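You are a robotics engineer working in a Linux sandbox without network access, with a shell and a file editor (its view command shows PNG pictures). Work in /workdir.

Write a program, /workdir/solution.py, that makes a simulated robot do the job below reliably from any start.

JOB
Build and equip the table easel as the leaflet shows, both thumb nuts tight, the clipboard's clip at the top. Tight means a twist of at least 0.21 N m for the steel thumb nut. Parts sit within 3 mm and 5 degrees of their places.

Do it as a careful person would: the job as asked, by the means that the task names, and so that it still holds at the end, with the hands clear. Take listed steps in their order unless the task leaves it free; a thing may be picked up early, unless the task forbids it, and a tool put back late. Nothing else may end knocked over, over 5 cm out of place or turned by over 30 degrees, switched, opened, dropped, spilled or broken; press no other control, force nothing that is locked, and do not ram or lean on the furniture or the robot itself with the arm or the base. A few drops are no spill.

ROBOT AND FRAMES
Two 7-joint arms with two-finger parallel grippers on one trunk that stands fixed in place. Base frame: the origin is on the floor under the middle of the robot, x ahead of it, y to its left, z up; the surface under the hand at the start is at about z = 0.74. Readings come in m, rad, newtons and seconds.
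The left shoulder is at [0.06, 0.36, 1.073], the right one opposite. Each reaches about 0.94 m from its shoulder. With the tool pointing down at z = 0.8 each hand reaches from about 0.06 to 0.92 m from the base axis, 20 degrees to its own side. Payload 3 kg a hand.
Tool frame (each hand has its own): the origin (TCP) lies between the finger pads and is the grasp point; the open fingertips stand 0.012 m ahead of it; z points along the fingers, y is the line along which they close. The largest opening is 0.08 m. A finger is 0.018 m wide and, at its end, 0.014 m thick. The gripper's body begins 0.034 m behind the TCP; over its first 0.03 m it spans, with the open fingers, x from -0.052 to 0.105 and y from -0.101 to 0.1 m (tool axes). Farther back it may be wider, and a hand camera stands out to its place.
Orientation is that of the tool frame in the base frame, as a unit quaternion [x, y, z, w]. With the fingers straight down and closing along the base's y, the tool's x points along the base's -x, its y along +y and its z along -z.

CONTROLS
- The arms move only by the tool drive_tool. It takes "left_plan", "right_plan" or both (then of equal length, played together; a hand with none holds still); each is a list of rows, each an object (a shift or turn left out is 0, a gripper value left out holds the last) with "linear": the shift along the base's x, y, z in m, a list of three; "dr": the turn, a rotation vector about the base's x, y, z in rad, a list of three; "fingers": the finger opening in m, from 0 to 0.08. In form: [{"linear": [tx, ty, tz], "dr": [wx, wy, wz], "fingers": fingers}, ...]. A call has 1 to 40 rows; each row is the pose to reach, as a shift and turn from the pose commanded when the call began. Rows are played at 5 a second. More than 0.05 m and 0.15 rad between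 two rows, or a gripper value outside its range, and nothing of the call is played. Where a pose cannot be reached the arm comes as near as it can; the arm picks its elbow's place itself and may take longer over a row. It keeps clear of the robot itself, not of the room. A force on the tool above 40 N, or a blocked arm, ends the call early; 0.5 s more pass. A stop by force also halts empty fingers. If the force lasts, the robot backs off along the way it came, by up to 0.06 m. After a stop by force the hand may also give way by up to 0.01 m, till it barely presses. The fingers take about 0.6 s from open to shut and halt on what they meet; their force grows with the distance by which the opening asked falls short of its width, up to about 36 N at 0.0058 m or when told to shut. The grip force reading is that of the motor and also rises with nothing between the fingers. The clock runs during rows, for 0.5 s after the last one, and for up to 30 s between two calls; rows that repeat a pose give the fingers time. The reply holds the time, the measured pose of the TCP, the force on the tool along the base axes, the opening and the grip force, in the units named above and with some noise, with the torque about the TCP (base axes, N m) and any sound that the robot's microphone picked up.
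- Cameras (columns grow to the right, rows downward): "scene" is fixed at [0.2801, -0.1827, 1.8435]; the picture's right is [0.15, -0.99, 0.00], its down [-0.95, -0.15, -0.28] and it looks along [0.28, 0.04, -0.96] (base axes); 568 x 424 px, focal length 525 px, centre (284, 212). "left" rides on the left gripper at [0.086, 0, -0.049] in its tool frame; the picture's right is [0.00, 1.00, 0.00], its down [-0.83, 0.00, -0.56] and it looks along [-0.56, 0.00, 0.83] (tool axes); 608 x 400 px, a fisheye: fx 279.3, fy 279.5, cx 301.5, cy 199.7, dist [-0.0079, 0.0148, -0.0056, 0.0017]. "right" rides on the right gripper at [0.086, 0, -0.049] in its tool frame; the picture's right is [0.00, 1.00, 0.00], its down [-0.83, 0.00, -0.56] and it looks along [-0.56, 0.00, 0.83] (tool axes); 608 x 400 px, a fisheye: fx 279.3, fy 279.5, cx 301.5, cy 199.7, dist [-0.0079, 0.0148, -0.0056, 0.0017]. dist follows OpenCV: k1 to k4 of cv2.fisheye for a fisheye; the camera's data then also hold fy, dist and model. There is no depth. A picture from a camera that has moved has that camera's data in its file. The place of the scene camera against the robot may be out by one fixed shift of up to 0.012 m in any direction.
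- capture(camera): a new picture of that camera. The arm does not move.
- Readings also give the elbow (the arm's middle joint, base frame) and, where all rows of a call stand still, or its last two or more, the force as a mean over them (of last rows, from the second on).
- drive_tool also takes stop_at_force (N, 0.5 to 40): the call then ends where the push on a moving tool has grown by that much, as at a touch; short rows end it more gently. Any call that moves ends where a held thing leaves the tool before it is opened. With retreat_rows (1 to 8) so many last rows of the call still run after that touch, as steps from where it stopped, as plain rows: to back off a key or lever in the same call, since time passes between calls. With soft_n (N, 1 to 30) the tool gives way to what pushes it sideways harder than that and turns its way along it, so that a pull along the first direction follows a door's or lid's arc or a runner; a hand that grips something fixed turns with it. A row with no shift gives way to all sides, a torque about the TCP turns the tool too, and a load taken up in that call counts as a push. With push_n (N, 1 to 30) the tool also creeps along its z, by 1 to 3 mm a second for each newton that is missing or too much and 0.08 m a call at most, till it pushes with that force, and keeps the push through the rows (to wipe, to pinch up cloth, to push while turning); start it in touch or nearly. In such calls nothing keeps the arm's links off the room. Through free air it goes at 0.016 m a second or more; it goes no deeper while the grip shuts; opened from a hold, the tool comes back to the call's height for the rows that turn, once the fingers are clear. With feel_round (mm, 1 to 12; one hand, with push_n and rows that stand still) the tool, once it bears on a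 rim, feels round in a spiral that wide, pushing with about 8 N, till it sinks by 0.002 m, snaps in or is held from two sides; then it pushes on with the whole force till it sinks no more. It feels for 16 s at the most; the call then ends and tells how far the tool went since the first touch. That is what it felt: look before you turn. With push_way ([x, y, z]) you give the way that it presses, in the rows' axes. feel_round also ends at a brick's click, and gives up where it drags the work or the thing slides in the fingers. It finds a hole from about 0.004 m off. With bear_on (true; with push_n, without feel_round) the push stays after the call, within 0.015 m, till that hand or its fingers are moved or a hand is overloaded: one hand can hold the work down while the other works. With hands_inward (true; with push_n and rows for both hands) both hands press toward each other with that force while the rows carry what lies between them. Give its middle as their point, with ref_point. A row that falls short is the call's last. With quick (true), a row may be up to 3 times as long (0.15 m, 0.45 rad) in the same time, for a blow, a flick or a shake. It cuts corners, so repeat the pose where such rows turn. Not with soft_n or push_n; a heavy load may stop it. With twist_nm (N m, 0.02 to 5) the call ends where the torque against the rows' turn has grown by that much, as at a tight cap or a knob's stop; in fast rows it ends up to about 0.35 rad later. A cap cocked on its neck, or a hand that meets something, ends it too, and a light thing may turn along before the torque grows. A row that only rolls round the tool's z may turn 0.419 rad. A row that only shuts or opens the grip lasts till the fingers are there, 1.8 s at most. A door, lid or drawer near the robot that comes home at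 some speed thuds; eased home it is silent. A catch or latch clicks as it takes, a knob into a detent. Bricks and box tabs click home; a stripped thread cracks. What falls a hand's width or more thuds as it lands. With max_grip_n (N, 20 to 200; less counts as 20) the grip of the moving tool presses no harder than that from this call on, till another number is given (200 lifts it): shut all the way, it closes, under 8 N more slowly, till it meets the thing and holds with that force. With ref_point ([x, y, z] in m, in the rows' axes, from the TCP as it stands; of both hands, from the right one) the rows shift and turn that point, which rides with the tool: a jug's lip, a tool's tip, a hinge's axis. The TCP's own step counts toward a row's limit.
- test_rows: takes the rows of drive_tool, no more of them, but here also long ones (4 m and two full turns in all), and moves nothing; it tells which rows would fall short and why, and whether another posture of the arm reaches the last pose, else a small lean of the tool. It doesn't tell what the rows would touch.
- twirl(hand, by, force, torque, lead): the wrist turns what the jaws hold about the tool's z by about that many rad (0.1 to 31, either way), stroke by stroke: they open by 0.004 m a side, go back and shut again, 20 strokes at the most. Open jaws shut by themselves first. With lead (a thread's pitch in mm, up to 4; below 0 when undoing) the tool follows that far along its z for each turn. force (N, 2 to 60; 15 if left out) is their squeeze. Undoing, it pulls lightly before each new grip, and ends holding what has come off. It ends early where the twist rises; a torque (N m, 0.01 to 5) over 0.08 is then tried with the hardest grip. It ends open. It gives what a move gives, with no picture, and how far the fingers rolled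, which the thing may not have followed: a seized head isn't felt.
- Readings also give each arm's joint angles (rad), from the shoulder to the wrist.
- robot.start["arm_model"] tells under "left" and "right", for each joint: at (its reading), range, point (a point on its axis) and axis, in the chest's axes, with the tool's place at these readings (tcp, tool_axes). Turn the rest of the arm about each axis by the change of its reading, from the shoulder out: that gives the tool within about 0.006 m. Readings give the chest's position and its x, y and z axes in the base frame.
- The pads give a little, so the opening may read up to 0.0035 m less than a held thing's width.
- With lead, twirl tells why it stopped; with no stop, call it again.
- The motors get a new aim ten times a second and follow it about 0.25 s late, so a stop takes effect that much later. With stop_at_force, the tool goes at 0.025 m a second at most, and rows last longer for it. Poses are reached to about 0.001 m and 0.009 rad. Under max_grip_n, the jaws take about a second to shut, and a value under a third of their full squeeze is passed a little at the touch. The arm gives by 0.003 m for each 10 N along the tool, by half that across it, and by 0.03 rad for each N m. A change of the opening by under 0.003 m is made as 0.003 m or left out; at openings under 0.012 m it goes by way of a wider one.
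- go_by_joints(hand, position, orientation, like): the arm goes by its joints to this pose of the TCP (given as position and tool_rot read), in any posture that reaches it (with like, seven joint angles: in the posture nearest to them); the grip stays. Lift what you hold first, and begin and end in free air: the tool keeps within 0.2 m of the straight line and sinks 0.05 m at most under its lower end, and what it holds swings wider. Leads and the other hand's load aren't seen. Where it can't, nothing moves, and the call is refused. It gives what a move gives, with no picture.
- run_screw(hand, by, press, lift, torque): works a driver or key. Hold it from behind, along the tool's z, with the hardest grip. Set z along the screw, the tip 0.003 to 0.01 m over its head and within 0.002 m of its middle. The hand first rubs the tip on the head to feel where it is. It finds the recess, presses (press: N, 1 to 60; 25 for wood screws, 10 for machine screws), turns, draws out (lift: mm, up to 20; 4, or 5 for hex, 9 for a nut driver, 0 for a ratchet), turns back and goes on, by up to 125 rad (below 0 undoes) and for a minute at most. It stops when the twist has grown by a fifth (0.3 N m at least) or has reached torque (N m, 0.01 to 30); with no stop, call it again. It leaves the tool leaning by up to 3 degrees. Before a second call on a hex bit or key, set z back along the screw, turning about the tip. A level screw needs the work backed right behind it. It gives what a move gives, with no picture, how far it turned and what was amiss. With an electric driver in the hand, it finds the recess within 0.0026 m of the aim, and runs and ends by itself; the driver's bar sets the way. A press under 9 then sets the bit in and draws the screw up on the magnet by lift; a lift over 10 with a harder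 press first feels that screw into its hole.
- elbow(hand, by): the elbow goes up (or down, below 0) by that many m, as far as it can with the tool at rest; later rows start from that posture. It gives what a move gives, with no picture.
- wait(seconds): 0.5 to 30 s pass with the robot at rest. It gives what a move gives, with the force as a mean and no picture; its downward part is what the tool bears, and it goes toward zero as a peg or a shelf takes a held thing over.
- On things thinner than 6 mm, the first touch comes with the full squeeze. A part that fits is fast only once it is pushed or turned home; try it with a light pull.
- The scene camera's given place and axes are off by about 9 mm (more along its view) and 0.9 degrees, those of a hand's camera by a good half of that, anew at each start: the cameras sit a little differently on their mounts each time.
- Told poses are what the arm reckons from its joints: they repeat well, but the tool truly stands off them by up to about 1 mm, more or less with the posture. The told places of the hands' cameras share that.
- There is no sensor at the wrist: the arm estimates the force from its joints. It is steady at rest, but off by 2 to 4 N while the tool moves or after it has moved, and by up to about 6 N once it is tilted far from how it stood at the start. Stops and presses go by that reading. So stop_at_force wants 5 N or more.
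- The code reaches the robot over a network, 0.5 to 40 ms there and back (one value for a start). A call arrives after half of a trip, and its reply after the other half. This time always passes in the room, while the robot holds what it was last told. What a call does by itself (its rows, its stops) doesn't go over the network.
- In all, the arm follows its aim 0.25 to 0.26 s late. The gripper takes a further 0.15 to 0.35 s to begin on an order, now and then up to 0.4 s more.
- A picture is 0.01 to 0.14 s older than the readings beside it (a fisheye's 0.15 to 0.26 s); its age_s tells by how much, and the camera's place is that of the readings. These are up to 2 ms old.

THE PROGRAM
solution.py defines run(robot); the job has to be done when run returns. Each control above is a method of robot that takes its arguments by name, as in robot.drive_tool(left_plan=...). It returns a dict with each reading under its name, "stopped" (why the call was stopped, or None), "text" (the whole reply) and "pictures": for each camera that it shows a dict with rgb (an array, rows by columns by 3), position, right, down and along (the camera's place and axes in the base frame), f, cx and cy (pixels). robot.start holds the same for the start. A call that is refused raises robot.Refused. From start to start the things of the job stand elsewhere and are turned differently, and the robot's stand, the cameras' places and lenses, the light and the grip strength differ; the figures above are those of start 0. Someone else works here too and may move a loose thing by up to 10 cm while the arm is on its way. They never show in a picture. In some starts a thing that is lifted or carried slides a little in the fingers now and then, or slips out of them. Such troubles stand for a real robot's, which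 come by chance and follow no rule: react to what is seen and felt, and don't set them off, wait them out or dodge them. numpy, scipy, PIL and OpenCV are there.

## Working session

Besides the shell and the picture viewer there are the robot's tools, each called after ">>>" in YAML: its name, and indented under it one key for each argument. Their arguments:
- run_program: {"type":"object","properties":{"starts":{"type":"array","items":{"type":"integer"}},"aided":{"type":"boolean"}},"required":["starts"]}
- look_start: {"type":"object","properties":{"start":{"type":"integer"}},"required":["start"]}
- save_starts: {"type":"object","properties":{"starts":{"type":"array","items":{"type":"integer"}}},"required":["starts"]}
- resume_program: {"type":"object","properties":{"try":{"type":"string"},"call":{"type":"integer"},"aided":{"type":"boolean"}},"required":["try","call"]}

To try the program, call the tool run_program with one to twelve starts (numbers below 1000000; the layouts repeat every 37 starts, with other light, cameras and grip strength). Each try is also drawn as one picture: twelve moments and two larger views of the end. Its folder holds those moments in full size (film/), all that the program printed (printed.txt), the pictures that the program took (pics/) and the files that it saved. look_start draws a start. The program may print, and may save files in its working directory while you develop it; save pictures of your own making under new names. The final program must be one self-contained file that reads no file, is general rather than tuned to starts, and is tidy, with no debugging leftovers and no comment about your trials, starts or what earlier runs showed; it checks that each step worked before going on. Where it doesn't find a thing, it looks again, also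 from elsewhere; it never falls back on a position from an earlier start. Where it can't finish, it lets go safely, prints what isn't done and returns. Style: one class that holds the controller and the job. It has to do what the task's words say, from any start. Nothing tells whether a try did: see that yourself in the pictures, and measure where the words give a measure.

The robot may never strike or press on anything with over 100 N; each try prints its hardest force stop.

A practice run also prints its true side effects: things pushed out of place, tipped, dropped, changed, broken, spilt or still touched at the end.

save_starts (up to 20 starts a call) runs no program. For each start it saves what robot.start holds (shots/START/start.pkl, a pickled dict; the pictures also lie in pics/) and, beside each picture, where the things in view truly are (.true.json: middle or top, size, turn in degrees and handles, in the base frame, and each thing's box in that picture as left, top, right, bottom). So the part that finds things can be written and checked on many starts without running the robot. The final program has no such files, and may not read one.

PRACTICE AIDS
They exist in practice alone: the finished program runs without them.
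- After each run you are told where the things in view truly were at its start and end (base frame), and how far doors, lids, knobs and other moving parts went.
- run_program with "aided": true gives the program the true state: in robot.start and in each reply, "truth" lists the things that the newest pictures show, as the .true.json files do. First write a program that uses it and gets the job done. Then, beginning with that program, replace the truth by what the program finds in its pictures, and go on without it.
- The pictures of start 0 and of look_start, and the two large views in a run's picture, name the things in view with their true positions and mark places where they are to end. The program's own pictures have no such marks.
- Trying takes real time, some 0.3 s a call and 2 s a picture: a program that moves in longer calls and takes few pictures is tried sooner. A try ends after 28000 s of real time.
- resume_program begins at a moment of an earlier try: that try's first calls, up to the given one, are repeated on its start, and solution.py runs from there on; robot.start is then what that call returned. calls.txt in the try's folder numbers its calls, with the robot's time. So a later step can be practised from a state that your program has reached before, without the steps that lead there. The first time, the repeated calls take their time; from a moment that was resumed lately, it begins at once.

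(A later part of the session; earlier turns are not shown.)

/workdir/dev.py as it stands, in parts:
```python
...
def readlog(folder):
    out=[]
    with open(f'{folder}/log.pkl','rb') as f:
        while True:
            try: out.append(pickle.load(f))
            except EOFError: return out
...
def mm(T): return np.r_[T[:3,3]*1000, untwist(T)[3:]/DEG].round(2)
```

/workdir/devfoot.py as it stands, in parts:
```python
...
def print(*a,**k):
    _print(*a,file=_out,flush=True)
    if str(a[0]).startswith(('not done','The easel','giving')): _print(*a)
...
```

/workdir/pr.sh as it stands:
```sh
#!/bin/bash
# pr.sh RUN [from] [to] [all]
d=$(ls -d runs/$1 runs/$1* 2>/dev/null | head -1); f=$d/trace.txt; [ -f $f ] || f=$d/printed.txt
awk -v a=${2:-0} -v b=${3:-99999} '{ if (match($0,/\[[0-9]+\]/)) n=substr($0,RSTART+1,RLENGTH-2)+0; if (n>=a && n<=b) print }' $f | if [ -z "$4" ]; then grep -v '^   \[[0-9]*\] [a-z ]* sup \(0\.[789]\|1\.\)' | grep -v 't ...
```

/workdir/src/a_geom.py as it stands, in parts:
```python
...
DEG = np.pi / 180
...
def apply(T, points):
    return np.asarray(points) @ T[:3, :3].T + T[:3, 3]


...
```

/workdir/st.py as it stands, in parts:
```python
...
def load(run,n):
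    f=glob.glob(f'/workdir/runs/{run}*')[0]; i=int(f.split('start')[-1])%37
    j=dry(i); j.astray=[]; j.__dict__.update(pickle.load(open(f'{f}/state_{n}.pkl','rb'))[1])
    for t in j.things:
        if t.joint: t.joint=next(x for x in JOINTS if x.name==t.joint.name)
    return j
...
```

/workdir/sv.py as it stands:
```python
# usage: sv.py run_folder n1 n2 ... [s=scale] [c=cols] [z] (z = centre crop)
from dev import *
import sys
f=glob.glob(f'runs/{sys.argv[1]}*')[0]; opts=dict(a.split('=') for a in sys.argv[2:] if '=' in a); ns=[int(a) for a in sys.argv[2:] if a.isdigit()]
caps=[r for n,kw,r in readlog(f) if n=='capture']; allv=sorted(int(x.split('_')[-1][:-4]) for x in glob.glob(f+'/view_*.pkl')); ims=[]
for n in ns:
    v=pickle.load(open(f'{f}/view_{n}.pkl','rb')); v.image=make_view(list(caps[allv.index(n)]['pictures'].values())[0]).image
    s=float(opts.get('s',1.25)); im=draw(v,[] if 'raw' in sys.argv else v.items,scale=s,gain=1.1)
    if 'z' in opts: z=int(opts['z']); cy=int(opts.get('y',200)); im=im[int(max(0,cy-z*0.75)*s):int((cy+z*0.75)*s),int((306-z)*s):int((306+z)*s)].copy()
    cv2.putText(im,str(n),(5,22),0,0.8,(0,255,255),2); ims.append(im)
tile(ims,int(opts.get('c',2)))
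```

```bash
cd /workdir; ./pr.sh 034_start8 55 95 all; ls runs/034_start8; sed -n 60,80p runs/034_start8/calls.txt | cut -c1-220; cat devfoot.py
```

```text
 [57] easel sup 0.99 n 332 d [-0.62 0.47 0.33 0.09 -0.04 -0.06] 
 [57] load sup 0.86 n 179 d [ 0.1 -0.11 -0.24 0.03 0.16 0.01] 
 [57] error [ 0.63 0.13 2.9 0.26 -0.17 -0.36]
 [59] easel sup 0.99 n 328 d [-0.04 -0.11 0.17 0.02 -0.06 0.03] 
 [59] load sup 0.86 n 180 d [ 0.09 -0.03 -0.09 -0.02 -0.04 0.01] 
 [59] error [ 0.15 0.74 -0.05 0.08 0.16 0.05]
 [61] easel sup 0.99 n 329 d [ 0.12 -0.06 -0.26 -0. 0. 0.01] 
 [61] load sup 0.87 n 180 d [ 0.16 -0. -0.08 -0.02 0.04 -0.01] 
 [61] error [-0.36 0.08 0.48 0.06 0.12 0.05]
 [62] after [-0.27 0.05 -0.24 0.06 0.01 0.05] [0.5 0.6 1.1]
 [63] easel sup 1.00 n 306 d [ 0.04 -0.15 0.18 -0.04 0.05 -0.01] 
 [63] load sup 0.89 n 185 d [ 0.17 0. -0.12 -0.03 -0.02 0.01] 
 [63] seated [-0.96 0.17 -0.25 0.08 -0.03 0.05]
 [66] easel sup 0.99 n 341 d [ 0.19 0.44 -0.09 0.01 -0.08 0.04] 
 [66] cheek sup 0.92 n 201 d [ 0.12 0.2 -0.02 0.05 -0.36 0.03] 
 [66] sits [ 0.12 0.2 -0.02 0.05 -0.36 0.03]
== [66] t=151 cpu=33 left cheek TRUE d=[ 0.6 1.2 -0.8] tilt 0 vs 0
 [68] cheek sup 0.88 n 189 d [ 0.31 0.1 -0.44 0.29 -0.28 0.07] 
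 [73] load sup 0.90 n 157 d [ 0.51 -0.12 -0.07 -0.23 0.1 -0.06] 
 [75] easel sup 0.14 n 73 d [-1.66 -0.11 0.5 -0.75 0.52 0.59] 
trouble: the easel isn't seen where it was
 [75] recover
 [77] load sup 0.90 n 168 d [ 3.98 0.42 15.31 -3.03 -0.3 0.12] 
 [82] easel sup 0.94 n 523 d [39.94 56.02 -0.17 -0.09 0.03 -1.76] 
== [82] t=197 cpu=44 recovered
 [86] easel sup 0.82 n 438 d [-0.16 0.2 0.17 0.21 -0.05 -0.07] 
 [86] load sup 0.87 n 153 d [-0.43 0.33 4.65 2.71 2.05 -0.28] 
 [86] error [ 2.42 2.47 -1.77 2.4 -1.99 0.08]
 [88] easel sup 0.82 n 417 d [-0.12 -0.05 0.09 -0.04 0.06 0.07] 
 [88] load sup 0.87 n 150 d [ 0.05 0.04 0.53 0.1 -0.27 -0.01] 
 [88] error [-0.5 0.14 -0.76 0.1 0.47 0.07]
 [89] after [ 0.01 0.46 -0.5 -0.01 0.13 0.07] [-1. 0.3 1.2]
 [90] easel sup 0.86 n 386 d [ 0.24 -0.02 -0.03 -0.02 -0.11 -0.03] 
 [90] load sup 0.88 n 149 d [ 0.09 -0. -0.23 0.08 0.14 0.15] 
 [90] seated [-0.71 0.61 -0.28 0.1 0.09 -0.05]
 [93] easel sup 0.82 n 448 d [ 0.01 0.02 -0.17 0.03 -0. 0.01] 
 [93] cheek sup 0.94 n 200 d [ 0.04 0.69 0.05 -0.1 -0.17 -0.06] 
 [93] sits [ 0.04 0.69 0.05 -0.1 -0.17 -0.06]
== [93] t=229 cpu=53 right cheek TRUE d=[ 0.4 0. -1. ] tilt 0 vs 0
trouble: the clamp bar is out of reach wherever the plate stands
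 [93] recover
== [94] t=231 cpu=54 recovered
trouble: the clamp bar is out of reach wherever the plate stands
 [94] recover
== [95] t=234 cpu=56 recovered
trouble: the clamp bar is out of reach wherever the plate stands
 [95] recover
calls.txt
film
film.png
log.pkl
pics
printed.txt
solution.py
state_100.pkl
state_101.pkl
state_102.pkl
state_103.pkl
state_105.pkl
state_45.pkl
state_66.pkl
state_82.pkl
state_93.pkl
state_94.pkl
state_95.pkl
state_96.pkl
state_97.pkl
state_98.pkl
state_99.pkl
trace.txt
view_13.pkl
view_15.pkl
view_17.pkl
view_19.pkl
view_21.pkl
view_24.pkl
view_26.pkl
view_29.pkl
view_3.pkl
view_31.pkl
view_33.pkl
view_36.pkl
view_38.pkl
view_4.pkl
view_40.pkl
view_43.pkl
view_45.pkl
view_49.pkl
view_54.pkl
view_57.pkl
view_59.pkl
view_61.pkl
view_63.pkl
view_66.pkl
view_68.pkl
view_7.pkl
view_73.pkl
view_75.pkl
view_77.pkl
view_82.pkl
view_86.pkl
view_88.pkl
view_9.pkl
view_90.pkl
view_93.pkl
60 144.1 s drive_tool
61 144.2 s capture
62 147.3 s drive_tool
63 147.4 s capture
64 148.9 s drive_tool
65 150.6 s drive_tool
66 150.7 s capture
67 156.8 s drive_tool
68 156.8 s capture
69 157.7 s drive_tool
70 159.9 s drive_tool
71 161.6 s drive_tool
72 163.5 s drive_tool
73 163.6 s capture
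74 176.5 s drive_tool
75 176.6 s capture
76 178.1 s drive_tool
77 178.1 s capture
78 181.1 s drive_tool
79 189.6 s drive_tool
80 191.5 s drive_tool

# ================================================================ DEV
import pickle, time, os, traceback, base64
np.set_printoptions(precision=2, suppress=True, linewidth=200)
STATE=None; DROPS=(); NDROPS=3; SEED=0
_out=open('trace.txt','w'); _print=print
def print(*a,**k):
    _print(*a,file=_out,flush=True)
    if str(a[0]).startswith(('not done','The easel','giving')): _print(*a)
class Recorder:
    def __init__(s, robot, n=0):
        s._r=robot; s.start=robot.start; s.Refused=robot.Refused; s.n=n; s.f=open('log.pkl','wb'); pickle.dump(('start',{},robot.start),s.f); s.last=robot.start; s.truth=robot.start.get('truth')
    def __getattr__(s, name):
        def call(**kw):
            s.n+=1
            r=getattr(s._r,name)(**kw); pickle.dump((name,kw,r),s.f); s.f.flush()
            if 'left_position' in r: s.last=r
            if r.get('pictures') and r.get('truth'): s.truth=r['truth']
            if (r.get('stopped') and not kw.get('stop_at_force')) or any('out of reach' in k for k in r): print(f'   [{s.n}] {name} stopped:',(r.get('stopped') or 'REACH')[:110])
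            snd=[(k,v) for k,v in r.items() if 'sound' in k or 'heard' in k]
            if snd: print(f'   [{s.n}] SOUND',snd)
            return r
        return call
def mm(T): return np.r_[T[:3,3]*1000, untwist(T)[3:]/DEG].round(2)
def six(v): return np.r_[v[:3]*1000,v[3:]/DEG].round(2)
def draw(view,items,scale=2,gain=1.2):
    im=cv2.resize(np.clip(view.image[...,::-1]*gain,0,255).astype(np.uint8),None,fx=scale,fy=scale,interpolation=cv2.INTER_CUBIC)
    for edges,col in items:
        for u in project(view,edges[:,:3]):
            cv2.circle(im,tuple(int(round(((x+0.5)*scale-0.5)*16)) for x in u),12,col,-1,cv2.LINE_AA,4)
    return np.ascontiguousarray(im[::-1,::-1])
DEVNAMES={'washer':'washer','nut':'nut','peg':'peg','tape':'tape','yellow':'yellow cup','blue':'blue cup'}
class Dev(EaselJob):
    def __init__(s,robot):
        if STATE:
            n,d=pickle.loads(base64.b64decode(STATE)); s.astray=[]; s.searched=[]; s.__dict__.update(d); s.restored=s.restored if isinstance(s.restored,list) else []; s.robot=Recorder(robot,n); s.relink(); [setattr(a,"aimed",getattr(a,"aimed",a.tool)) for a in s.arms]
        else: super().__init__(Recorder(robot))
    def relink(s):
        for t in s.things:
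            if t.joint: t.joint=next(j for j in JOINTS if j.name==t.joint.name)
    def save(s,tag):
        pickle.dump((s.robot.n,{k:v for k,v in s.__dict__.items() if k not in('robot',)}),open(f'state_{s.robot.n}.pkl','wb')); print(f'== [{s.robot.n}] t={s.robot.last.get("time_s",0):.0f} cpu={time.process_time():.0f}',tag)
    def look(s,arm):
        v=super().look(arm); v.n=s.robot.n; v.items=[]
        pickle.dump(Record(**{**vars(v),'image':None}),open(f'view_{v.n}.pkl','wb'))
        return v
    def trace(s,tag,*a):
        if a and isinstance(a[0],Record):
            view,model,found,prior,others=a
            print(f'   [{view.n}] {tag:9s} sup {found.support:.2f} n {found.count:.0f} d',mm(inv(prior)@found.T),'doubt',six(found.doubt)[:3])
            view.items.append((visible_edges(view,model,found.T,others),[(0,0,255),(0,255,0),(255,255,0),(255,0,255)][len(view.items)%4]))
            pickle.dump(Record(**{**vars(view),'image':None}),open(f'view_{view.n}.pkl','wb'))
        elif tag=='DONE':
            if not hasattr(s,'saved'): s.saved=set()
            if a[0] in s.saved or not s.mounted(a[0]): return
            s.saved.add(a[0]); t=s.mounted(a[0])[0]; s.save(a[0]+' '+s.versus(t))
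        elif tag=='found': print(f'   [{s.robot.n}] found',*a,s.versus(Record(kind=a[0],T=s.stand@pose(a[1][:3]/1000)@turn(*a[1][3:]*DEG))))
        elif tag=='shelve': print(f'   [{s.robot.n}]',tag,*a[:4])
        else: print(f'   [{s.robot.n}]',tag,*[six(x) if isinstance(x,np.ndarray) and x.shape==(6,) and tag in('error','after','seated','sits','step','felt') else x for x in a])
    def from_truth(s):
        for t in s.robot.start['truth']:
            for k,kind in DEVNAMES.items():
                if k in t['name']:
                    c=np.array(t['centre']); l=apply(inv(s.stand),c)
                    R=turn(y=-t['tilt']*DEG) if l[0]<-0.205 or t['tilt']>80 else turn(x=-t['tilt']*DEG)
                    s.things.append(Record(kind=kind,T=pose(c)@R@pose(-middle_of(kind)),seat=None, joint=None))
    def versus(s,t):
        c=apply(t.T,middle_of(t.kind)); xs=[x for x in s.robot.truth or [] if t.kind.split()[0] in x['name']]
        if not xs: return ''
        x=min(xs,key=lambda x:norm(x['centre']-c)); return f"TRUE d={((c-x['centre'])*1000).round(1)} tilt {x['tilt']} vs {angle_between(t.T[:3,2],UP)/DEG:.0f}"
    def find_missing(s):
        m=s.missing()
        try: super().find_missing()
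        except RuntimeError as e:
            if 'not found' in str(e):
                s.nf=getattr(s,'nf',0)+1
                if s.nf>=1: print('giving up (dev):',e); raise KeyError('dev stop')
            raise
        if m: s.save('found')
    def recover(s):
        print(f'   [{s.robot.n}] recover'); super().recover(); s.save('recovered')
    def follow(s,arm,goal,fingers=None):
        if not hasattr(s,'drops'):
            s.rng=np.random.default_rng(int(s.robot.start['left_position'][0]*1e6)+SEED); s.drops={}
            for k in (s.rng.choice(DROPS,min(NDROPS,len(DROPS)),replace=False) if DROPS else ()): s.drops[str(k)]=int(s.rng.integers(1,3 if k in('cheek','washer','nut','slat','peg') else 2))
            print('DROPS',s.drops)
        k=arm.load and arm.load.kind
        if k in s.drops and k in DROPS:
            s.drops[k]-=1
            if s.drops[k]==0:
                poses=[arm.tool]+s.route(arm,goal,arm.opening); rows=paced(poses,[0.012]*len(poses)); share=s.rng.uniform(0.1,0.9); i=max(1,int(len(rows)*share))
                s.drive(arm,rows[:i])
                print(f'   [{s.robot.n}] INJECT drop {k} share {share:.2f} at',mm(inv(s.stand)@arm.load.T))
                thing,arm.load=arm.load,None
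                more=(rows[i:]+rows[-1:]*5)[:5]
                if k=='cheek': more=[shift(z=0.01*n)@T for n,T in enumerate(more)]
                s.drive(arm,more,min(0.08,arm.opening+0.008)); arm.load=thing
                s.drive(arm,[arm.aimed]*4,0)
        super().follow(arm,goal,fingers)
    def advance(s,joint):
        if getattr(s,'cur',None)!=joint.name: s.cur=joint.name; s.n0=s.robot.n
        if s.robot.n-s.n0>(330 if joint.kind=='nut' else 230) or s.robot.n>1150 and not STATE: print('giving up (dev): too long'); s.save('stop'); raise KeyError('dev stop')
        return super().advance(joint)
    def slide_plate(s,*a):
        super().slide_plate(*a); s.save('slid')
```

```bash
cd /workdir; cat src/d_arm.py; cat st.py dev.py rp.py
```

```text
# ---------------------------------------------------------------- arms and hands

DOWN = pose(rotation=np.diag([-1.0, 1.0, -1.0]))
OPEN = 0.08
TIP = 12.3
CAMERA = (0.086, 0, -0.049)


def box_skin(xs, ys, zs, pitch):
    """Points on the faces of a box given in millimetres."""
    points = grid(*(np.linspace(a, b, int(np.ceil((b - a) / pitch)) + 1) for a, b in (xs, ys, zs)))
    return points[np.any((points == points.min(0)) | (points == points.max(0)), 1)] * MM


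def fingertip_shape():
    """The outlines of the black pads of the open hand."""
    lines = [((8.7, 49.4, -4), (8.7, 49.25, 9), (0, -1, 0)), ((8.7, 42.5, 9.9), (8.7, 48.5, 9.9), (0, 0, -1)),
             ((7, 48.2, -5.5), (-7, 48.2, -5.5), (0, -1, 0)), ((-8.7, 40.5, -5.2), (-8.7, 47.5, -5.4), (0, 0, 1)),
             ((-8.7, 39.9, -5), (-8.7, 39.9, 0.5), (0, 1, 0))]
    edges = np.vstack([line(a, b, 1.2, dark) for a, b, dark in lines])
    return shape([], [edges, edges * [*np.tile([1, -1, 1], 3), -1]])


FINGERTIPS = fingertip_shape()
PALM = hull(np.vstack([grid((-20, 20), (-101, 101), [-34]), grid((-28, 28), (-103, 103), (-48, -100))]) * MM)
# A hand's body, wrist and camera with the room that the other hand leaves round them.
HAND_ROOM = [box((-46, 46), (-118, 118), (-115, -22)), box((-64, 117), (-29, 29), (-90, -26)), cylinder(70, (-300, -90))]
BODY_SKIN = np.vstack([box_skin((-20, 20), (-101, 101), (-48, -34), 7), box_skin((-31, 31), (-103, 103), (-100, -48), 9),
                       box_skin((-52, -28), (-17, 17), (-75, -40), 8), box_skin((30, 105), (-20, 20), (-78, -34), 8),
                       *(ring_points(52, z, 24) for z in range(-200, -99, 14))])
FINGER_SKIN = np.vstack([box_skin((-9, 9), (0, 14), (-6, 9), 3.6), box_skin((-10, 10), (8, 20), (-15, -8), 5),
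                         box_skin((-10.5, 10.5), (12, 26.5), (-34, -17), 5.5)])
TIP_SKIN = grid(np.linspace(-8.7, 8.7, 5), np.linspace(0, 13, 5), [TIP]) * MM
BALL = unit(grid(*[steps(2, 1)] * 3)[np.abs(grid(*[steps(2, 1)] * 3)).max(1) == 2])


def both_fingers(points, opening):
    points = points + (0, opening / 2, 0)
    return np.vstack([points, points * (1, -1, 1)])


def finger_solids(opening):
    tip = grid((-9, 9), (0, 14), (-6.5, TIP))
    shank = np.vstack([grid((-9, 9), (6, 14), [-5]), grid((-10.5, 10.5), (12, 26.5), (-24, -35))])
    return [hull(half) for corners in (tip, shank) for half in np.split(both_fingers(corners * MM, opening), 2)]


def posture(arm, T):
    """How an arm with its elbow up stands for a tool pose, or for an array of them."""
    def across(v, axis):
        return unit(v - axis * np.sum(v * axis, -1, keepdims=True))

    upper, lower = 0.3266, 0.3928
    axis = T[..., :3, 2]
    flange = T[..., :3, 3] - 0.207 * axis - arm.shoulder
    outward = across(flange * (1, 1, 0), axis)
    for _ in range(5):
        wrist = flange - 0.088 * outward
        stretch = norm(wrist, axis=-1, keepdims=True)
        dip = 0.212 + np.arccos(np.clip((stretch ** 2 + lower ** 2 - upper ** 2) / (2 * stretch * lower), -1, 1))
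        forearm = unit(wrist) * np.cos(dip) - across(UP, unit(wrist)) * np.sin(dip)
        outward = unit(outward + 2 * across(forearm, axis))
    roll = arm.side * np.arctan2(np.sum(np.cross(outward, T[..., :3, 0]) * axis, -1), -np.sum(outward * T[..., :3, 0], -1))
    swivel = np.sum(unit(np.cross(UP, wrist)) * np.cross(outward, axis), -1)
    return Record(wrist=wrist + arm.shoulder, forearm=forearm, stretch=stretch[..., 0], roll=wrap(roll + 0.785),
                  bend=np.arccos(np.sum(forearm * axis, -1)), swivel=np.arccos(np.clip(swivel, -1, 1)))


def strain(arm, T):
    """How near a tool pose takes the arm to its limits: nil well inside them, infinite beyond."""
    p = posture(arm, T)
    shares = np.array([(p.stretch - 0.66) / 0.05, (0.55 - p.bend) / 0.3, (np.abs(p.roll) - 2.0) / 0.6,
                       (p.swivel - 0.9) / 0.7, (0.36 - p.stretch) / 0.08, (-arm.side * T[..., 1, 3] - 0.15) / 0.18])
    return np.where(shares.max(0) > 1, np.inf, np.sum(np.maximum(shares, 0) ** 2, 0))


def arm_skin(arm, T):
    """Points on the hand's body, the wrist and the forearm's end."""
    p = posture(arm, T)
    return np.vstack([apply(T, BODY_SKIN)] + [p.wrist - back * p.forearm + 0.075 * BALL for back in (0, 0.07, 0.14)])


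def leeway(arm, T, opening, solids, limit=11 * MM):
    """What the hand has to spare from the solids, beyond the least that it needs; below zero it would touch."""
    if clearance(apply(T, both_fingers(TIP_SKIN, opening)), solids, MM) < 0.2 * MM:
        return -1.0
    fingers = clearance(apply(T, both_fingers(FINGER_SKIN, opening)), solids, limit + 1.2 * MM) - 1.2 * MM
    return fingers if fingers < 0 else min(fingers, clearance(arm_skin(arm, T), solids, limit + 3 * MM) - 3 * MM)


def tool_pose(position, axis, heading):
    """The tool pointing along an axis; with the heading nil its camera is on the robot's side."""
    return pose(position) @ align(-UP, axis) @ turn(z=heading) @ DOWN


def heading_of(arm, T):
    """A pose's heading, counted so that the wrist turns between any two headings without meeting its stop."""
    heading = yaw_of(align(T[:3, 2], -UP) @ T @ DOWN)
    return heading + 2 * np.pi * np.round((radial(arm, T[:3, 3]) + arm.side * (posture(arm, T).roll - 0.785) - heading) / (2 * np.pi))


def radial(arm, point):
    return np.arctan2(point[1] - arm.shoulder[1], point[0] - arm.shoulder[0])


def blend(arm, A, B, share, turn_share):
    """The pose a share of the way from A to B, turned by another share; a cup in the hand tilts no more than it must."""
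    a, b = heading_of(arm, A), heading_of(arm, B)
    mean = A + turn_share * (B - A)
    T = tool_pose((A + share * (B - A))[:3, 3], unit(mean[:3, 2]), a + turn_share * (b - a))
    if arm.load and arm.load.kind in CUPS:
        T = about(T[:3, 3], align((T @ arm.load.in_hand)[:3, 2], unit((mean @ arm.load.in_hand)[:3, 2]))) @ T
    return T


def between(arm, A, B, stride, swing=0.13):
    """Poses that lead from A to B, the latter included."""
    angle = abs(heading_of(arm, B) - heading_of(arm, A)) + angle_between(A[:3, 2], B[:3, 2])
    count = np.ceil(max(norm(B[:3, 3] - A[:3, 3]) / stride, angle / swing, 1))
    return [blend(arm, A, B, t, t) for t in np.arange(1, count + 1) / count]


def paced(poses, strides):
    """Rows along the poses, each no longer than the stride that is given for its place."""
    moves = np.array([untwist(inv(A) @ B) for A, B in zip(poses, poses[1:])])
    lengths, angles = norm(moves[:, :3], axis=1), norm(moves[:, 3:], axis=1)
    durations = np.maximum((lengths + 0.1 * angles) / np.minimum(strides[1:], strides[:-1]), angles / 0.13)
    times = np.r_[0, np.cumsum(durations + 1e-6)]
    places = np.interp(np.linspace(0, times[-1], int(times[-1]) + 2)[1:-1], times, np.arange(len(poses)))
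    return [poses[int(p)] @ twist(moves[int(p)] * (p % 1)) for p in places] + poses[-1:]
import sys; _a=sys.argv; sys.argv=_a[:1]
from dry import *
sys.argv=_a
def load(run,n):
    f=glob.glob(f'/workdir/runs/{run}*')[0]; i=int(f.split('start')[-1])%37
    j=dry(i); j.astray=[]; j.__dict__.update(pickle.load(open(f'{f}/state_{n}.pkl','rb'))[1])
    for t in j.things:
        if t.joint: t.joint=next(x for x in JOINTS if x.name==t.joint.name)
    return j
def why(j,w,P,table=None,every=False):
    for a in j.arms:
        S=j.solids(w)+moved(P,SHAPES[w.kind].solids); seen=0
        for i,g in enumerate(table or GRIPS[w.kind]):
            T=P@g.T; p=posture(a,T)
            if T[2,2]<-0.43 and abs(T[2,1])<0.4 and (j.jaws_for(a,T,g.width,S) or every) and p.stretch<0.75 and seen<14:
                seen+=1; print(' ',a.name,i,'axis',T[:3,2],'cam',T[:3,0],'in part',g.T[:3,2],'strain',strain(a,T).round(2),'st %.3f bend %.2f roll %.2f sw %.2f'%(p.stretch,p.bend,p.roll,p.swivel),j.jaws_for(a,T,g.width,S),'lee %.1f'%(1000*leeway(a,T,g.width+4*MM,S)))
import pickle, glob, os
for _f in ['a_geom','b_parts','c_vision','c_vision2','d_arm']:
    if os.path.exists(f'/workdir/src/{_f}.py'): exec(compile(open(f'/workdir/src/{_f}.py').read(),_f,'exec'))
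def draw(view,items,scale=2,flip=True,crop=None,gain=1.2):
    im=cv2.resize(np.clip(view.image[...,::-1]*gain,0,255).astype(np.uint8),None,fx=scale,fy=scale,interpolation=cv2.INTER_CUBIC)
    for edges,col in items:
        for u in project(view,edges[:,:3]):
            cv2.circle(im,tuple(int(round(((x+0.5)*scale-0.5)*16)) for x in u),12,col,-1,cv2.LINE_AA,4)
    if crop is not None:
        u=project(view,crop[0]); r=crop[1]; im=cv2.getRectSubPix(im,(int(2*r*scale),int(2*r*scale)),(float(u[0]*scale),float(u[1]*scale)))
    return np.ascontiguousarray(im[::-1,::-1]) if flip else im
def tile(ims,cols,out='/workdir/v/m1.png'):
    ims=list(ims); H=max(i.shape[0] for i in ims); W=max(i.shape[1] for i in ims)
    ims=[cv2.copyMakeBorder(i,0,H-i.shape[0],0,W-i.shape[1],0) for i in ims]
    while len(ims)%cols: ims.append(ims[0]*0)
    cv2.imwrite(out,np.vstack([np.hstack(ims[i:i+cols]) for i in range(0,len(ims),cols)]))
def readlog(folder):
    out=[]
    with open(f'{folder}/log.pkl','rb') as f:
        while True:
            try: out.append(pickle.load(f))
            except EOFError: return out
def survey(folder):
    stand,views=pickle.load(open(f'{folder}/views.pkl','rb'))
    caps=[r for n,kw,r in readlog(folder) if n=='capture'][-len(views):]
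    for v,r in zip(views,caps): v.image=make_view(list(r['pictures'].values())[0]).image; v.hand=list(r['pictures'])[0]
    return stand,views
np.set_printoptions(precision=2,suppress=True,linewidth=200)
def mm(T): return np.r_[T[:3,3]*1000, untwist(T)[3:]/DEG].round(2)
# replay a recorded run offline with the present sources
from st import *
from dev import readlog
class Stop(BaseException): pass
class Tape:
    Refused=KeyError
    def __init__(s,run,n,upto):
        f=glob.glob(f'/workdir/runs/{run}*')[0]; s.L=readlog(f); s.start=s.L[0][2]; s.n=n; s.upto=upto; s.truth=None; s.last=s.start; s.off=0
    def __getattr__(s,name):
        def call(**kw):
            s.n+=1
            if s.n>s.upto: raise Stop
            nm,k,r=s.L[s.n-s.off]
            if nm!=name: print('diverged at',s.n,nm,name); raise Stop
            if r.get('pictures'): s.truth=r.get('truth')
            else: s.last=r
            return r
        return call
def replay(cls,run,n,upto):
    j=load(run,n); j.__class__=cls; j.robot=Tape(run,n,upto)
    try: j.run()
    except Stop: pass
    return j
def true_of(j,t):
    c=apply(t.T,middle_of(t.kind)); xs=[x for x in j.robot.truth or [] if t.kind.split()[0] in x['name']]
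    return np.array(min(xs,key=lambda x:norm(x['centre']-c))['centre']) if xs else c*np.nan
```

```bash
cd /workdir; cat > q1.py <<'E'
from st import *
from dev import readlog
L=readlog('runs/034_start8'); j=load('034_start8',66)
print('stand',mm(j.stand) if 'mm' in globals() else j.stand)
for n in (67,72,74):
    nm,kw,r=L[n]; side='right' if 'right_plan' in kw else 'left'; rows=kw[side+'_plan']; p0=np.array(L[n-1][2].get(side+'_position',L[n-2][2].get(side+'_position')))
    print(n,side,len(rows),p0,r[side+'_position'],r[side+'_wrist_force'],r['stopped'],r[side+'_joint angles'],r[side+'_elbow'])
    if n==74:
        for w in rows: print('   ',(apply(inv(j.stand),p0+w['linear'])*1000).round(0),(np.array(w['dr'])/DEG).round(0))
print(L[73][2]['truth'][:3])
E
python q1.py; python sv.py 034_start8 73 75 77 raw s=1
```

```text
stand [725.4 -76.4 764.2   0.    0.    0.1]
67 right 24 [ 0.73 -0.01  0.85] [0.5705, -0.4326, 0.8539] [-0.8, 0.7, 1.3] None [-0.576, 0.307, 0.414, 2.34, -0.239, 0.531, -1.541] [0.2189, -0.4231, 1.3509]
72 right 7 [ 0.57 -0.43  0.82] [0.5707, -0.4329, 0.8356] [-1.4, -0.1, 0.0] None [-0.552, 0.351, 0.382, 2.337, -0.29, 0.489, -1.511] [0.23, -0.428, 1.3431]
74 right 40 [ 0.57 -0.43  0.84] [0.7359, -0.1466, 0.8447] [-1.5, -2.7, 14.0] None [-0.195, 0.892, 0.641, 1.506, -0.616, 0.942, -2.51] [0.3519, -0.367, 1.2199]
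    [-154. -354.   74.] [0. 0. 1.]
    [-151. -349.   74.] [0. 0. 2.]
    [-148. -344.   75.] [0. 0. 4.]
    [-145. -338.   76.] [0. 0. 6.]
    [-141. -332.   78.] [0. 0. 8.]
    [-137. -325.   80.] [ 0.  0. 10.]
    [-132. -316.   80.] [ 0.  0. 13.]
    [-127. -308.   80.] [ 0.  0. 15.]
    [-122. -299.   80.] [ 0.  0. 18.]
    [-117. -290.   80.] [ 0.  0. 21.]
    [-112. -282.   80.] [ 0.  0. 23.]
    [-107. -273.   80.] [ 0.  0. 26.]
    [-102. -264.   80.] [ 0.  0. 29.]
    [ -97. -255.   80.] [ 0.  0. 32.]
    [ -92. -247.   80.] [ 0.  0. 34.]
    [ -87. -238.   80.] [ 0.  0. 37.]
    [ -82. -229.   80.] [ 0.  0. 40.]
    [ -77. -220.   80.] [ 0.  0. 43.]
    [ -72. -212.   80.] [ 0.  0. 45.]
    [ -67. -203.   80.] [ 0.  0. 48.]
    [ -62. -194.   80.] [ 0.  0. 51.]
    [ -57. -185.   80.] [ 0.  0. 54.]
    [ -52. -176.   80.] [ 0.  0. 56.]
    [ -47. -168.   80.] [ 0.  0. 59.]
    [ -42. -159.   82.] [ 0.  0. 62.]
    [ -38. -151.   89.] [ 0.  0. 64.]
    [ -33. -142.   89.] [ 0.  0. 67.]
    [ -28. -133.   89.] [ 0.  0. 70.]
    [ -23. -124.   89.] [ 0.  0. 73.]
    [ -18. -116.   89.] [ 0.  0. 75.]
    [ -13. -107.   89.] [ 0.  0. 78.]
    [ -8. -98.  87.] [ 0.  0. 81.]
    [ -4. -92.  79.] [ 0.  0. 83.]
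    [ -0. -85.  77.] [ 0.  0. 85.]
    [  4. -79.  77.] [ 0.  0. 87.]
    [  7. -73.  75.] [ 0.  0. 89.]
    [  9. -69.  72.] [ 0.  0. 90.]
    [  9. -69.  72.] [ 0.  0. 90.]
    [  9. -69.  72.] [ 0.  0. 90.]
    [  9. -69.  72.] [ 0.  0. 90.]
[{'name': 'black clamp bar', 'centre': [0.645, 0.2, 0.765], 'size': [0.17, 0.024, 0.012], 'yaw': -90.0, 'tilt': 0, 'foot_top_z': [0.759, 0.771]}, {'name': 'lipped easel ledge', 'centre': [0.83, 0.2, 0.773], 'size': [0.24, 0.032, 0.028], 'yaw': -90.0, 'tilt': 0, 'foot_top_z': [0.759, 0.787]}, {'name': 'easel cheek', 'centre': [0.735, -0.007, 0.802], 'size': [0.012, 0.22, 0.095], 'yaw': -90.0, 'tilt': 0, 'foot_top_z': [0.754, 0.849]}]
```

View /workdir/v/m1.png

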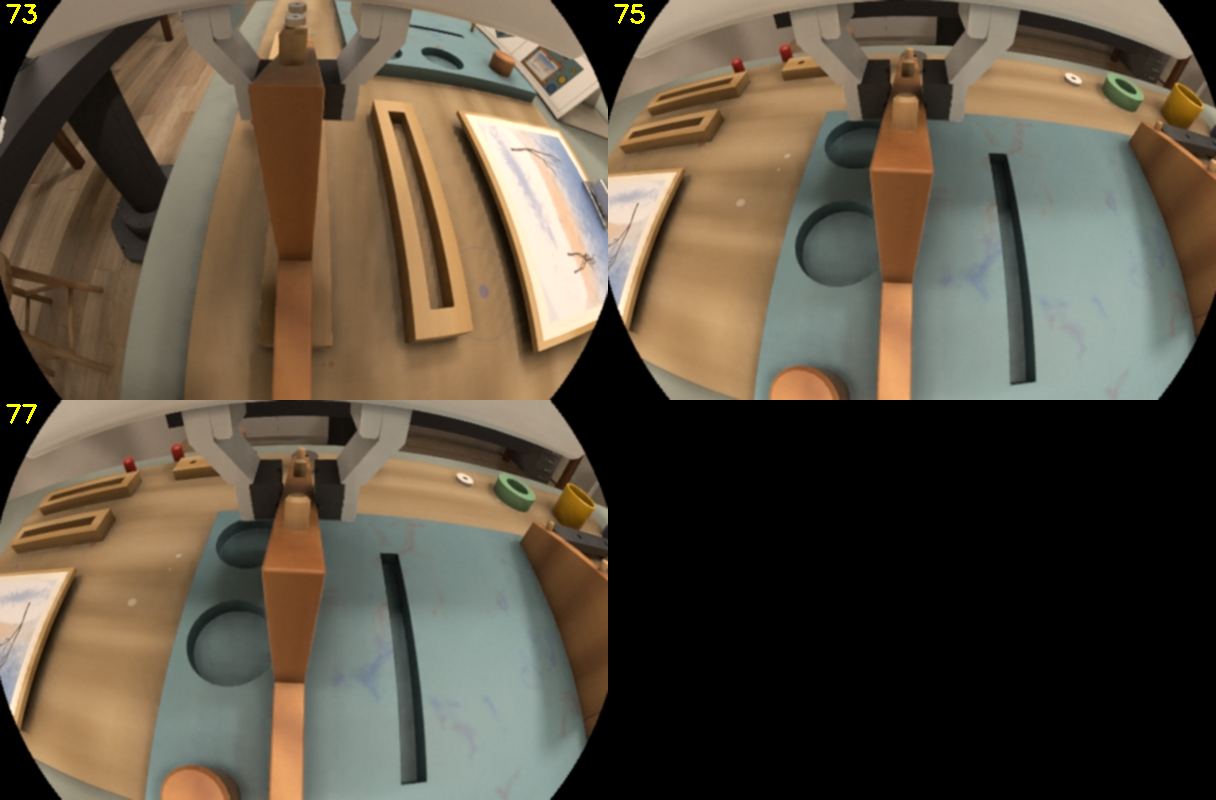

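```bash
cd /workdir; cat slips.py; for f in runs/0[23]*/trace.txt; do grep -H "\] load" $f | awk '{s=$0; sub(/.*d \[ */,"",s); split(s,a," "); if (sqrt(a[1]^2+a[3]^2)>3) print $1,$2,$3,$5,$7,a[1],a[2],a[3],a[4],a[5]}' | sed 's/runs.//; s/.trace.txt://'; done | head -90
```

```text
import sys,glob,pickle,numpy as np,re
from dev import readlog
np.set_printoptions(precision=0,suppress=True,linewidth=200)
for f in sorted(glob.glob('runs/0*')):
    if len(sys.argv)>1 and not any(f.startswith('runs/'+a) for a in sys.argv[1:]): continue
    try: tr=open(f+'/trace.txt').read()
    except Exception:
        try: tr=open(f+'/printed.txt').read()
        except Exception: continue
    if 'left the tool' not in tr and 'slipped' not in tr: continue
    kinds=re.findall(r'the (\w+ ?\w*) slipped',tr)
    L=readlog(f); k=0
    for i,(n,kw,r) in enumerate(L):
        if 'left the tool' in str(r.get('stopped')):
            arm='left' if 'left_plan' in kw else 'right'; rows=kw[arm+'_plan']
            prev=next(x[2] for x in L[i-1::-1] if 'left_position' in x[2]); p0=np.array(prev[arm+'_position'])
            g=next(x[2] for x in L[i-1::-1] if 'max_grip_n' in x[1])
            row=int(re.search(r'row (\d+)',r['stopped'])[1]) if 'row ' in r['stopped'] else -1
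            kind=kinds[k] if k<len(kinds) else '?'; k+=1
            P=np.array([p0+x.get('linear',0) for x in rows]); end=np.array(r[arm+'_position'])
            print(f,i,kind,'row',row,'of',len(rows),'since grip %.1f'%(r['time_s']-g['time_s']),'dist %.0f'%(1000*np.linalg.norm(end-g[arm+'_position'])),'end',end*1000,'heard',r.get('heard'))
            for x in L[i+1:i+40]:
                ts=[t for t in (x[2].get('truth') or []) if kind.split()[0] in t['name']] if x[2].get('pictures') else []
                if ts:
                    t=min(ts,key=lambda t:np.linalg.norm(P[:row+1,:2]-t['centre'][:2],axis=1).min()); d=np.linalg.norm(P[:,:2]-t['centre'][:2],axis=1)
                    print('     lands',np.array(t['centre'])*1000,'tilt',t['tilt'],'nearest row',d.argmin()+1,'off %.0f'%(1000*d.min()),'from end %.0f'%(1000*np.linalg.norm(end[:2]-t['centre'][:2])),'end row',np.linalg.norm(P-end,axis=1).argmin()+1); break
027_start40 [494] load 0.78 86 -0.5 0.07 4.11 0.27 -0.73
027_start43 [595] load 0.80 20 -4.21 -0.15 2.54 -0.23 4.74
027_start53 [710] load 0.80 23 3.37 -0.12 -2.49 0.03 2.85
028_start50 [459] load 0.76 19 3.14 0. -1.72 0.05 -2.85
028_start52 [849] load 0.80 18 2.84 0.07 -1.74 0.05 -2.81
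028_start52 [853] load 0.74 18 -6.75 -0.06 4.96 -0.01 8.33
028_start52 [855] load 0.85 20 6.68 0.03 -3.64 0.01 -7.14
028_start52 [887] load 0.87 22 -4.5 -0.17 3.25 0. 4.75
028_start58 [80] load 0.83 19 -3.59 0.07 1.7 0.05 4.29
028_start90 [636] load 0.88 20 3.6 -0.17 -1.94 -0.07 -4.14
028_start90 [648] load 0.79 20 -3.57 0.11 2.33 0.04 4.7
028_start94 [79] load 0.86 19 2.98 0.17 -1.92 -0.25 -2.56
028_start94 [81] load 0.91 21 -3.24 -0.34 2.02 -0.49 4.9
030_start62 [693] load 0.92 110 -5.17 0.03 -0.14 0.03 -0.13
031_start39 [346] load 0.80 36 0.53 0.08 3.18 0.02 0.07
031_start42 [61] load 0.83 155 -0. 0.1 16.31 0.41 -0.06
032_start42 [61] load 0.85 154 -0.59 -0.09 15.19 -0.03 1.81
033_start42 [66] load 0.88 155 2.98 0.04 14.88 -0.12 3.63
034_start10 [168] load 0.48 21 -15.77 -0.08 1.26 -0.16 31.44
034_start10 [170] load 0.46 20 -9.46 0.16 -3.76 -0.06 24.22
034_start18 [166] load 0.75 140 1.35 -0.19 16.51 0.26 0.66
034_start23 [65] load 0.70 113 0.22 0.06 14.38 -0.17 0.32
034_start24 [72] load 0.73 106 0.25 -0.01 10.46 -0.58 8.3
034_start24 [83] load 0.89 84 0.81 -0.15 -8.42 0.1 -1.27
034_start8 [77] load 0.90 168 3.98 0.42 15.31 -3.03 -0.3
034_start8 [86] load 0.87 153 -0.43 0.33 4.65 2.71 2.05
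```

```bash
cd /workdir; python slips.py 2>/dev/null | grep -v lands | awk '{print $3}' | sort | uniq -c; ./pr.sh 034_start10 465 500 | head -30; ls runs/034_start10/state_4*; cat t4.py
```

```text
      3 ?
      3 bar
      5 cheek
      1 clipboard
      6 nut
      2 peg
      3 slat
      1 washer
== [468] t=1077 cpu=125 middle slat TRUE d=[ 0.2 -0.6 -0.8] tilt 20 vs 20
 [476] INJECT drop slat share 0.81 at [ 20.13 65.73 93.32 0.22 -19.12 0.22]
trouble: the slat slipped out of the fingers
 [479] recover
== [480] t=1103 cpu=129 recovered
 [486] found slat [ 3.95 54.38 64.04 -0.44 -20.18 4. ] 0.97 287 TRUE d=[-0.2 0.1 -1.1] tilt 20 vs 20
== [486] t=1114 cpu=131 found
trouble: the top slat is out of reach wherever the plate stands
 [486] recover
== [487] t=1120 cpu=135 recovered
trouble: the top slat is out of reach wherever the plate stands
 [487] recover
== [488] t=1124 cpu=139 recovered
trouble: the top slat is out of reach wherever the plate stands
 [488] recover
== [489] t=1130 cpu=143 recovered
trouble: the top slat is out of reach wherever the plate stands
 [489] recover
== [490] t=1135 cpu=147 recovered
trouble: the top slat is out of reach wherever the plate stands
 [490] recover
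== [491] t=1140 cpu=151 recovered
trouble: the top slat is out of reach wherever the plate stands
 [491] recover
== [492] t=1145 cpu=155 recovered
trouble: the top slat is out of reach wherever the plate stands
 [492] recover
== [493] t=1150 cpu=159 recovered
trouble: the top slat is out of reach wherever the plate stands
 [493] recover
runs/034_start10/state_422.pkl
runs/034_start10/state_43.pkl
runs/034_start10/state_443.pkl
runs/034_start10/state_446.pkl
runs/034_start10/state_452.pkl
runs/034_start10/state_468.pkl
runs/034_start10/state_480.pkl
runs/034_start10/state_486.pkl
runs/034_start10/state_487.pkl
runs/034_start10/state_488.pkl
runs/034_start10/state_489.pkl
runs/034_start10/state_490.pkl
runs/034_start10/state_491.pkl
runs/034_start10/state_492.pkl
runs/034_start10/state_493.pkl
runs/034_start10/state_494.pkl
runs/034_start10/state_495.pkl
runs/034_start10/state_496.pkl
from st import *
import dry
for n in (738,):
    j=load('031_start88',n)
    for a in j.arms: a.aimed=a.tool
    j.restored=list(j.restored) if isinstance(j.restored,list) else []
    print([(mm(inv(j.stand)@t.T)) for t in j.loose('peg')])
    for k in range(5):
        t0=time.process_time(); jt=j.next_joint(); j.advance(jt); print(jt.name,round(time.process_time()-t0,1),j.log); j.log.clear()
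```

```bash
cd /workdir; cat src/c_vision2.py; grep -n "def " src/a_geom.py src/c_vision.py | cut -d: -f3- | tr '\n' ' '
```

```text
# ---------------------------------------------------------------- loose parts

# Colours as log(red / green) and log(blue / green) against the mat's, and how far they may stray.
TINTS = {"washer": (-0.11, 0.19, 0.1), "nut": (-0.11, 0.19, 0.14), "peg": (0.68, 0.02, 0.36), "tape": (-0.39, -0.02, 0.15),
         "yellow cup": (0.11, -0.9, 0.42), "blue cup": (-0.5, 0.66, 0.3)}
ROUND, CUPS = set(TINTS), ("yellow cup", "blue cup")


def middle_of(kind):
    corners = np.vstack([s.corners for s in SHAPES[kind].solids])
    return (corners.min(0) + corners.max(0)) / 2


def floor_under(point, solids, above=0.2):
    """The height of the first solid below a point that is raised by so much."""
    return point[2] + above - first_hit(point + above * UP, -UP[None], solids)[0][0]


def compare(view, solids):
    """For every second pixel: the solid that should be seen there, its colour and whether that is strange for the solid.

    The first solid is the mat.  Broad solids are the flat floors.
    """
    height, width = view.image.shape[:2]
    pixels = grid(np.arange(0, height, 2), np.arange(0, width, 2))[:, ::-1]
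    ways = rays(view, pixels)
    depth, index = first_hit(view.T[:3, 3], ways, solids)
    valid = in_frame(view, pixels) & (depth < 0.45) & np.isinf(first_hit(view.T[:3, 3], ways, view.blinds, 2 * MM)[0])
    red, green, blue = np.log(view.image[::2, ::2] + 8).transpose(2, 0, 1)
    glare = green - cv2.medianBlur((green * 40).astype(np.uint8), 31) / 40
    colours = np.stack([red - green, blue - green, 0.2 * glare], -1).reshape(-1, 3)
    mat = valid & (index == 0)
    colours[:, :2] -= np.median(colours[mat, :2], 0) if mat.sum() > 500 else (0.19, -0.34)
    strange = np.zeros(len(pixels), np.float32)
    for i in np.unique(index[valid]):
        here = valid & (index == i)
        strange[here] = norm(colours[here] - np.median(colours[here], 0), axis=1)
    broad = np.array([s.radius > 0.19 and np.ptp(s.corners[:, 2]) < 0.05 for s in solids])
    return Record(size=green.shape, ways=ways, depth=depth, valid=valid, tints=colours[:, :2], broad=valid & broad[index],
                  strange=cv2.morphologyEx(strange.reshape(green.shape), cv2.MORPH_OPEN, np.ones((3, 3))).ravel())


def strange_patches(view, solids, kinds):
    """Patches that have the colour of one of the kinds and not that of the solid which should be seen there.

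    The lower a patch's odds, the likelier it is a part: one of the right size, near, on a broad floor.
    """
    seen, patches = compare(view, solids), []
    for kind in kinds:
        mask = (seen.strange > 0.06) & (norm(seen.tints - TINTS[kind][:2], axis=1) < TINTS[kind][2])
        mask = cv2.morphologyEx(mask.reshape(seen.size).astype(np.uint8), cv2.MORPH_CLOSE, np.ones((3, 3)))
        count, labels = cv2.connectedComponents(mask)
        usual = (SHAPES[kind].solids[0].radius * 1.4) ** 2
        for label in range(1, count):
            here = (labels.ravel() == label) & seen.valid
            depth, ways = seen.depth[here], seen.ways[here]
            area = np.sum((2 * depth / view.f[0]) ** 2)
            if 0.2 < area / usual < 6:
                way = unit(ways.mean(0))
                level = np.median(view.T[2, 3] + depth * ways[:, 2]) + min(middle_of(kind)[2], 20 * MM)
                spot = view.T[:3, 3] + way * (level - view.T[2, 3]) / min(way[2], -0.1)
                odds = abs(np.log(area / usual)) + 3 * np.median(depth) + 1 - np.mean(seen.broad[here])
                patches.append(Record(kind=kind, spot=spot, odds=odds))
    return patches


def resting(kind, rotation, spot, floor):
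    """The pose of a part that is turned so, has its middle over the spot and touches the floor."""
    T = pose(spot) @ rotation @ pose(-middle_of(kind))
    return shift(z=floor - min(apply(T, s.corners)[:, 2].min() for s in SHAPES[kind].solids)) @ T


def showing(views, spot, solids):
    """The three nearest of the views that show a spot."""
    around = [s for s in solids if clearance(spot[None], [s]) > 3 * MM]
    able = [view for view in views if in_frame(view, project(view, spot), 12) and norm(view.T[:3, 3] - spot) < 0.42
            and not hidden(view.T[:3, 3], spot[None], view.blinds + around, 0)[0]]
    return sorted(able, key=lambda view: norm(view.T[:3, 3] - spot))[:3]


def identify(kind, spot, views, solids, may_tilt=True, span=12 * MM):
    """The pose of a round part near a spot: upright, unless it fits clearly better at a tilt."""
    model, near = SHAPES[kind], [s for s in solids if clearance(spot[None], [s], 0.1) < 0.1]
    floors = {round(floor_under(spot + offset, near, 0.02), 3) for offset in grid(*[steps(span, span)] * 2, [0])}
    floors = [z for z in floors if abs(z - spot[2]) < 0.05]
    if not floors or not views:
        return Record(T=pose(spot), support=0.0, count=0)
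    shifts = grid(*[steps(span, span / 8)] * 2, [0])
    stands = floors + [z - 9 * MM for z in floors if kind == "peg"]
    poses = search(views, model, [resting(kind, np.eye(4), spot, z) for z in stands], shifts, near)
    upright = best_fit(views, model, poses, (3, 3, 0.7, 0.5, 0.5, 0), near)
    if upright.support > 0.92 or not may_tilt:
        return upright
    tilts = [turn(z=a) @ turn(y=tilt) for tilt in np.array([15, 35, 55, 72, 90, 125] if kind not in CUPS else [12, 24, 90]) * DEG
             for a in np.linspace(0, 2 * np.pi, int(6 + 24 * np.sin(tilt)), endpoint=False)] + [turn(y=np.pi)] * (kind == "nut")
    shifts = grid(*[steps(span, span / 6)] * 2, steps(3 * MM, 3 * MM))
    poses = search(views, model, [resting(kind, R, spot, min(floors)) for R in tilts], shifts, near, keep=12, plain=0.12)
    tilted = best_fit(views, model, poses + [upright.T], (4, 4, 4, 12, 12, 0), near, (3, 2, 2, 1.5))
    if kind in ("washer", "tape") and tilted.T[2, 2] < 0:
        tilted.T = tilted.T @ overturned(kind)
    return tilted if tilted.support > upright.support + 0.05 else upright


def relief(solids, centre):
    """A function that gives the height of the solids at points near a centre."""
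    eye, offsets = centre + 50 * UP, steps(0.3, 3 * MM)
    ways = unit(grid(offsets, offsets, [-50]))
    heights = np.maximum(eye[2] + first_hit(eye, ways, solids)[0] * ways[:, 2], centre[2] - 0.3).reshape(len(offsets), -1)
    heights = ndimage.maximum_filter(heights, 3).astype(np.float32)
    return lambda points: sample(heights, (points - centre + 0.3)[..., 1::-1] / (3 * MM))


def landings(thing, views, solids):
    """Poses near the last one in which a long part would rest on the solids, the best at covering strange colours first."""
    middle, skin = apply(thing.T, middle_of(thing.kind)), SKINS[thing.kind] - middle_of(thing.kind)
    ground, places = relief(solids, middle), middle * (1, 1, 0) + grid(*[steps(0.128, 0.008)] * 2, [0])
    signs = [(np.clip(seen.strange / 0.08 - 1, -1.0 * seen.broad, 1) * seen.valid).astype(np.float32).reshape(seen.size)
             for seen in (compare(view, solids) for view in views)]
    found = []
    for roll, yaw in grid([0, 90, -90] if thing.kind == "cheek" else [0], yaw_of(thing.T) / DEG + steps(54, 6)) * DEG:
        T = turn(z=yaw) @ turn(x=roll)
        points, slopes = apply(T, skin[::1 + len(skin) // 120]), apply(turn(z=yaw), grid(*[steps(0.42, 0.07)] * 2, [0]))
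        rises = (slopes @ points.T).astype(np.float32)
        heights = (ground(places[:, None] + points)[:, None] - (rises + points[:, 2].astype(np.float32))).max(2)
        middles, best = places + heights.min(1)[:, None] * UP, heights.argmin(1)
        cloud = middles[:, None] + 0.85 * (points + rises[best, :, None] * UP)
        score = sum(sample(sign, project(view, cloud) / 2).sum(1) for sign, view in zip(signs, views))
        i = score.argmax()
        found.append((score[i], pose(middles[i]) @ align(UP, unit(UP - slopes[best[i]])) @ T @ pose(-middle_of(thing.kind))))
    return [T for _, T in sorted(found, key=lambda item: -item[0])]


def trace_long_part(thing, views, solids):
    """Fits for a long part that has been shifted, has sunk onto its pins or has fallen from where it was last."""
    model, fits = SHAPES[thing.kind], []
    for T in landings(thing, views, solids)[:6] + [shift(z=-depth) @ thing.T for depth in np.arange(0, 0.04, 0.008)]:
        poses = [about(apply(T, middle_of(thing.kind)), turn(z=a)) @ T for a in steps(6, 2) * DEG]
        poses = search(views, model, poses, grid(*[steps(0.021, 0.003)] * 2, [0]), solids, width=2.5, keep=2)
        fits.append(best_fit(views, model, poses, (6, 6, 6, 8, 8, 4), solids, (8, 6, 4, 3, 2, 1.5)))
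    return fits


def room_around(frame, solids):
    """A function that tells how far points in a frame lie from the solids, as seen from above."""
    free = np.ones((1400, 1400), np.uint8)
    for s in solids:
        corners = apply(inv(frame), s.corners)[:, 1::-1] / MM + 700
        cv2.fillConvexPoly(free, cv2.convexHull(corners.round().astype(np.int32)), 0)
    gaps = cv2.distanceTransform(free, cv2.DIST_L2, 5) * MM
    return lambda points: sample(gaps, points[..., 1::-1] / MM + 700)
def pose(position=(0, 0, 0), rotation=None): def shift(x=0.0, y=0.0, z=0.0): def turn(x=0.0, y=0.0, z=0.0): def twist(six): def untwist(T): def apply(T, points): def about(point, T): def unit(v): def yaw_of(T): def angle_between(a, b): def align(a, b): def levelled(T): def wrap(angle): def hull(corners): def box(xs, ys, zs): def ring_points(radius, z, count, centre=(0, 0)): def cylinder(radius, zs, centre=(0, 0)): def moved(T, solids): def line(a, b, pitch=4.0, dark=(0, 0, 0)): def outline(corners, pitch=4.0, dark=0): def rectangle(xs, ys, z, pitch=4.0, dark=0): def box_edges(xs, ys, zs, pitch=4.0): def circle(radius, z, count, centre=(0, 0), dark=0): def moved_edges(T, edges): def skin_of(solids, pitch=8 * MM): def shape(solids, edges, rods=()): def joined(*placed): def flanks(rod, eye): def first_hit(eye, ways, solids, grow=0.0): def hidden(eye, points, solids, grow): def clearance(points, solids, limit=0.03): def make_view(picture): def project(view, points): def rays(view, pixels): def at_height(view, pixels, z): def in_frame(view, pixels, margin=4): def sample(image, pixels): def visible_edges(view, model, T, others=(), margin=4): def edge_normals(view, edges): def contrast(before, after, sign): def measure_edges(view, edges, reach): def jacobian(points, slopes, T): def solve(J,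 offsets, weights, error, spread, scale): def in_units(spread): def fit(views, model, T, spread, others=(), reaches=(5, 3, 2, 1.5), prior=None): def grid(*axes): def steps(limit, pitch): def search(views, model, poses, shifts, others=(), width=1.5, keep=3, plain=0.25): def best_fit(views, model, poses, spread, others=(), reaches=(3, 2, 1.5)): def plan_picture(view, xs, ys, z): def plate_guess(views, z): def calibrate(views, T, others): 
```

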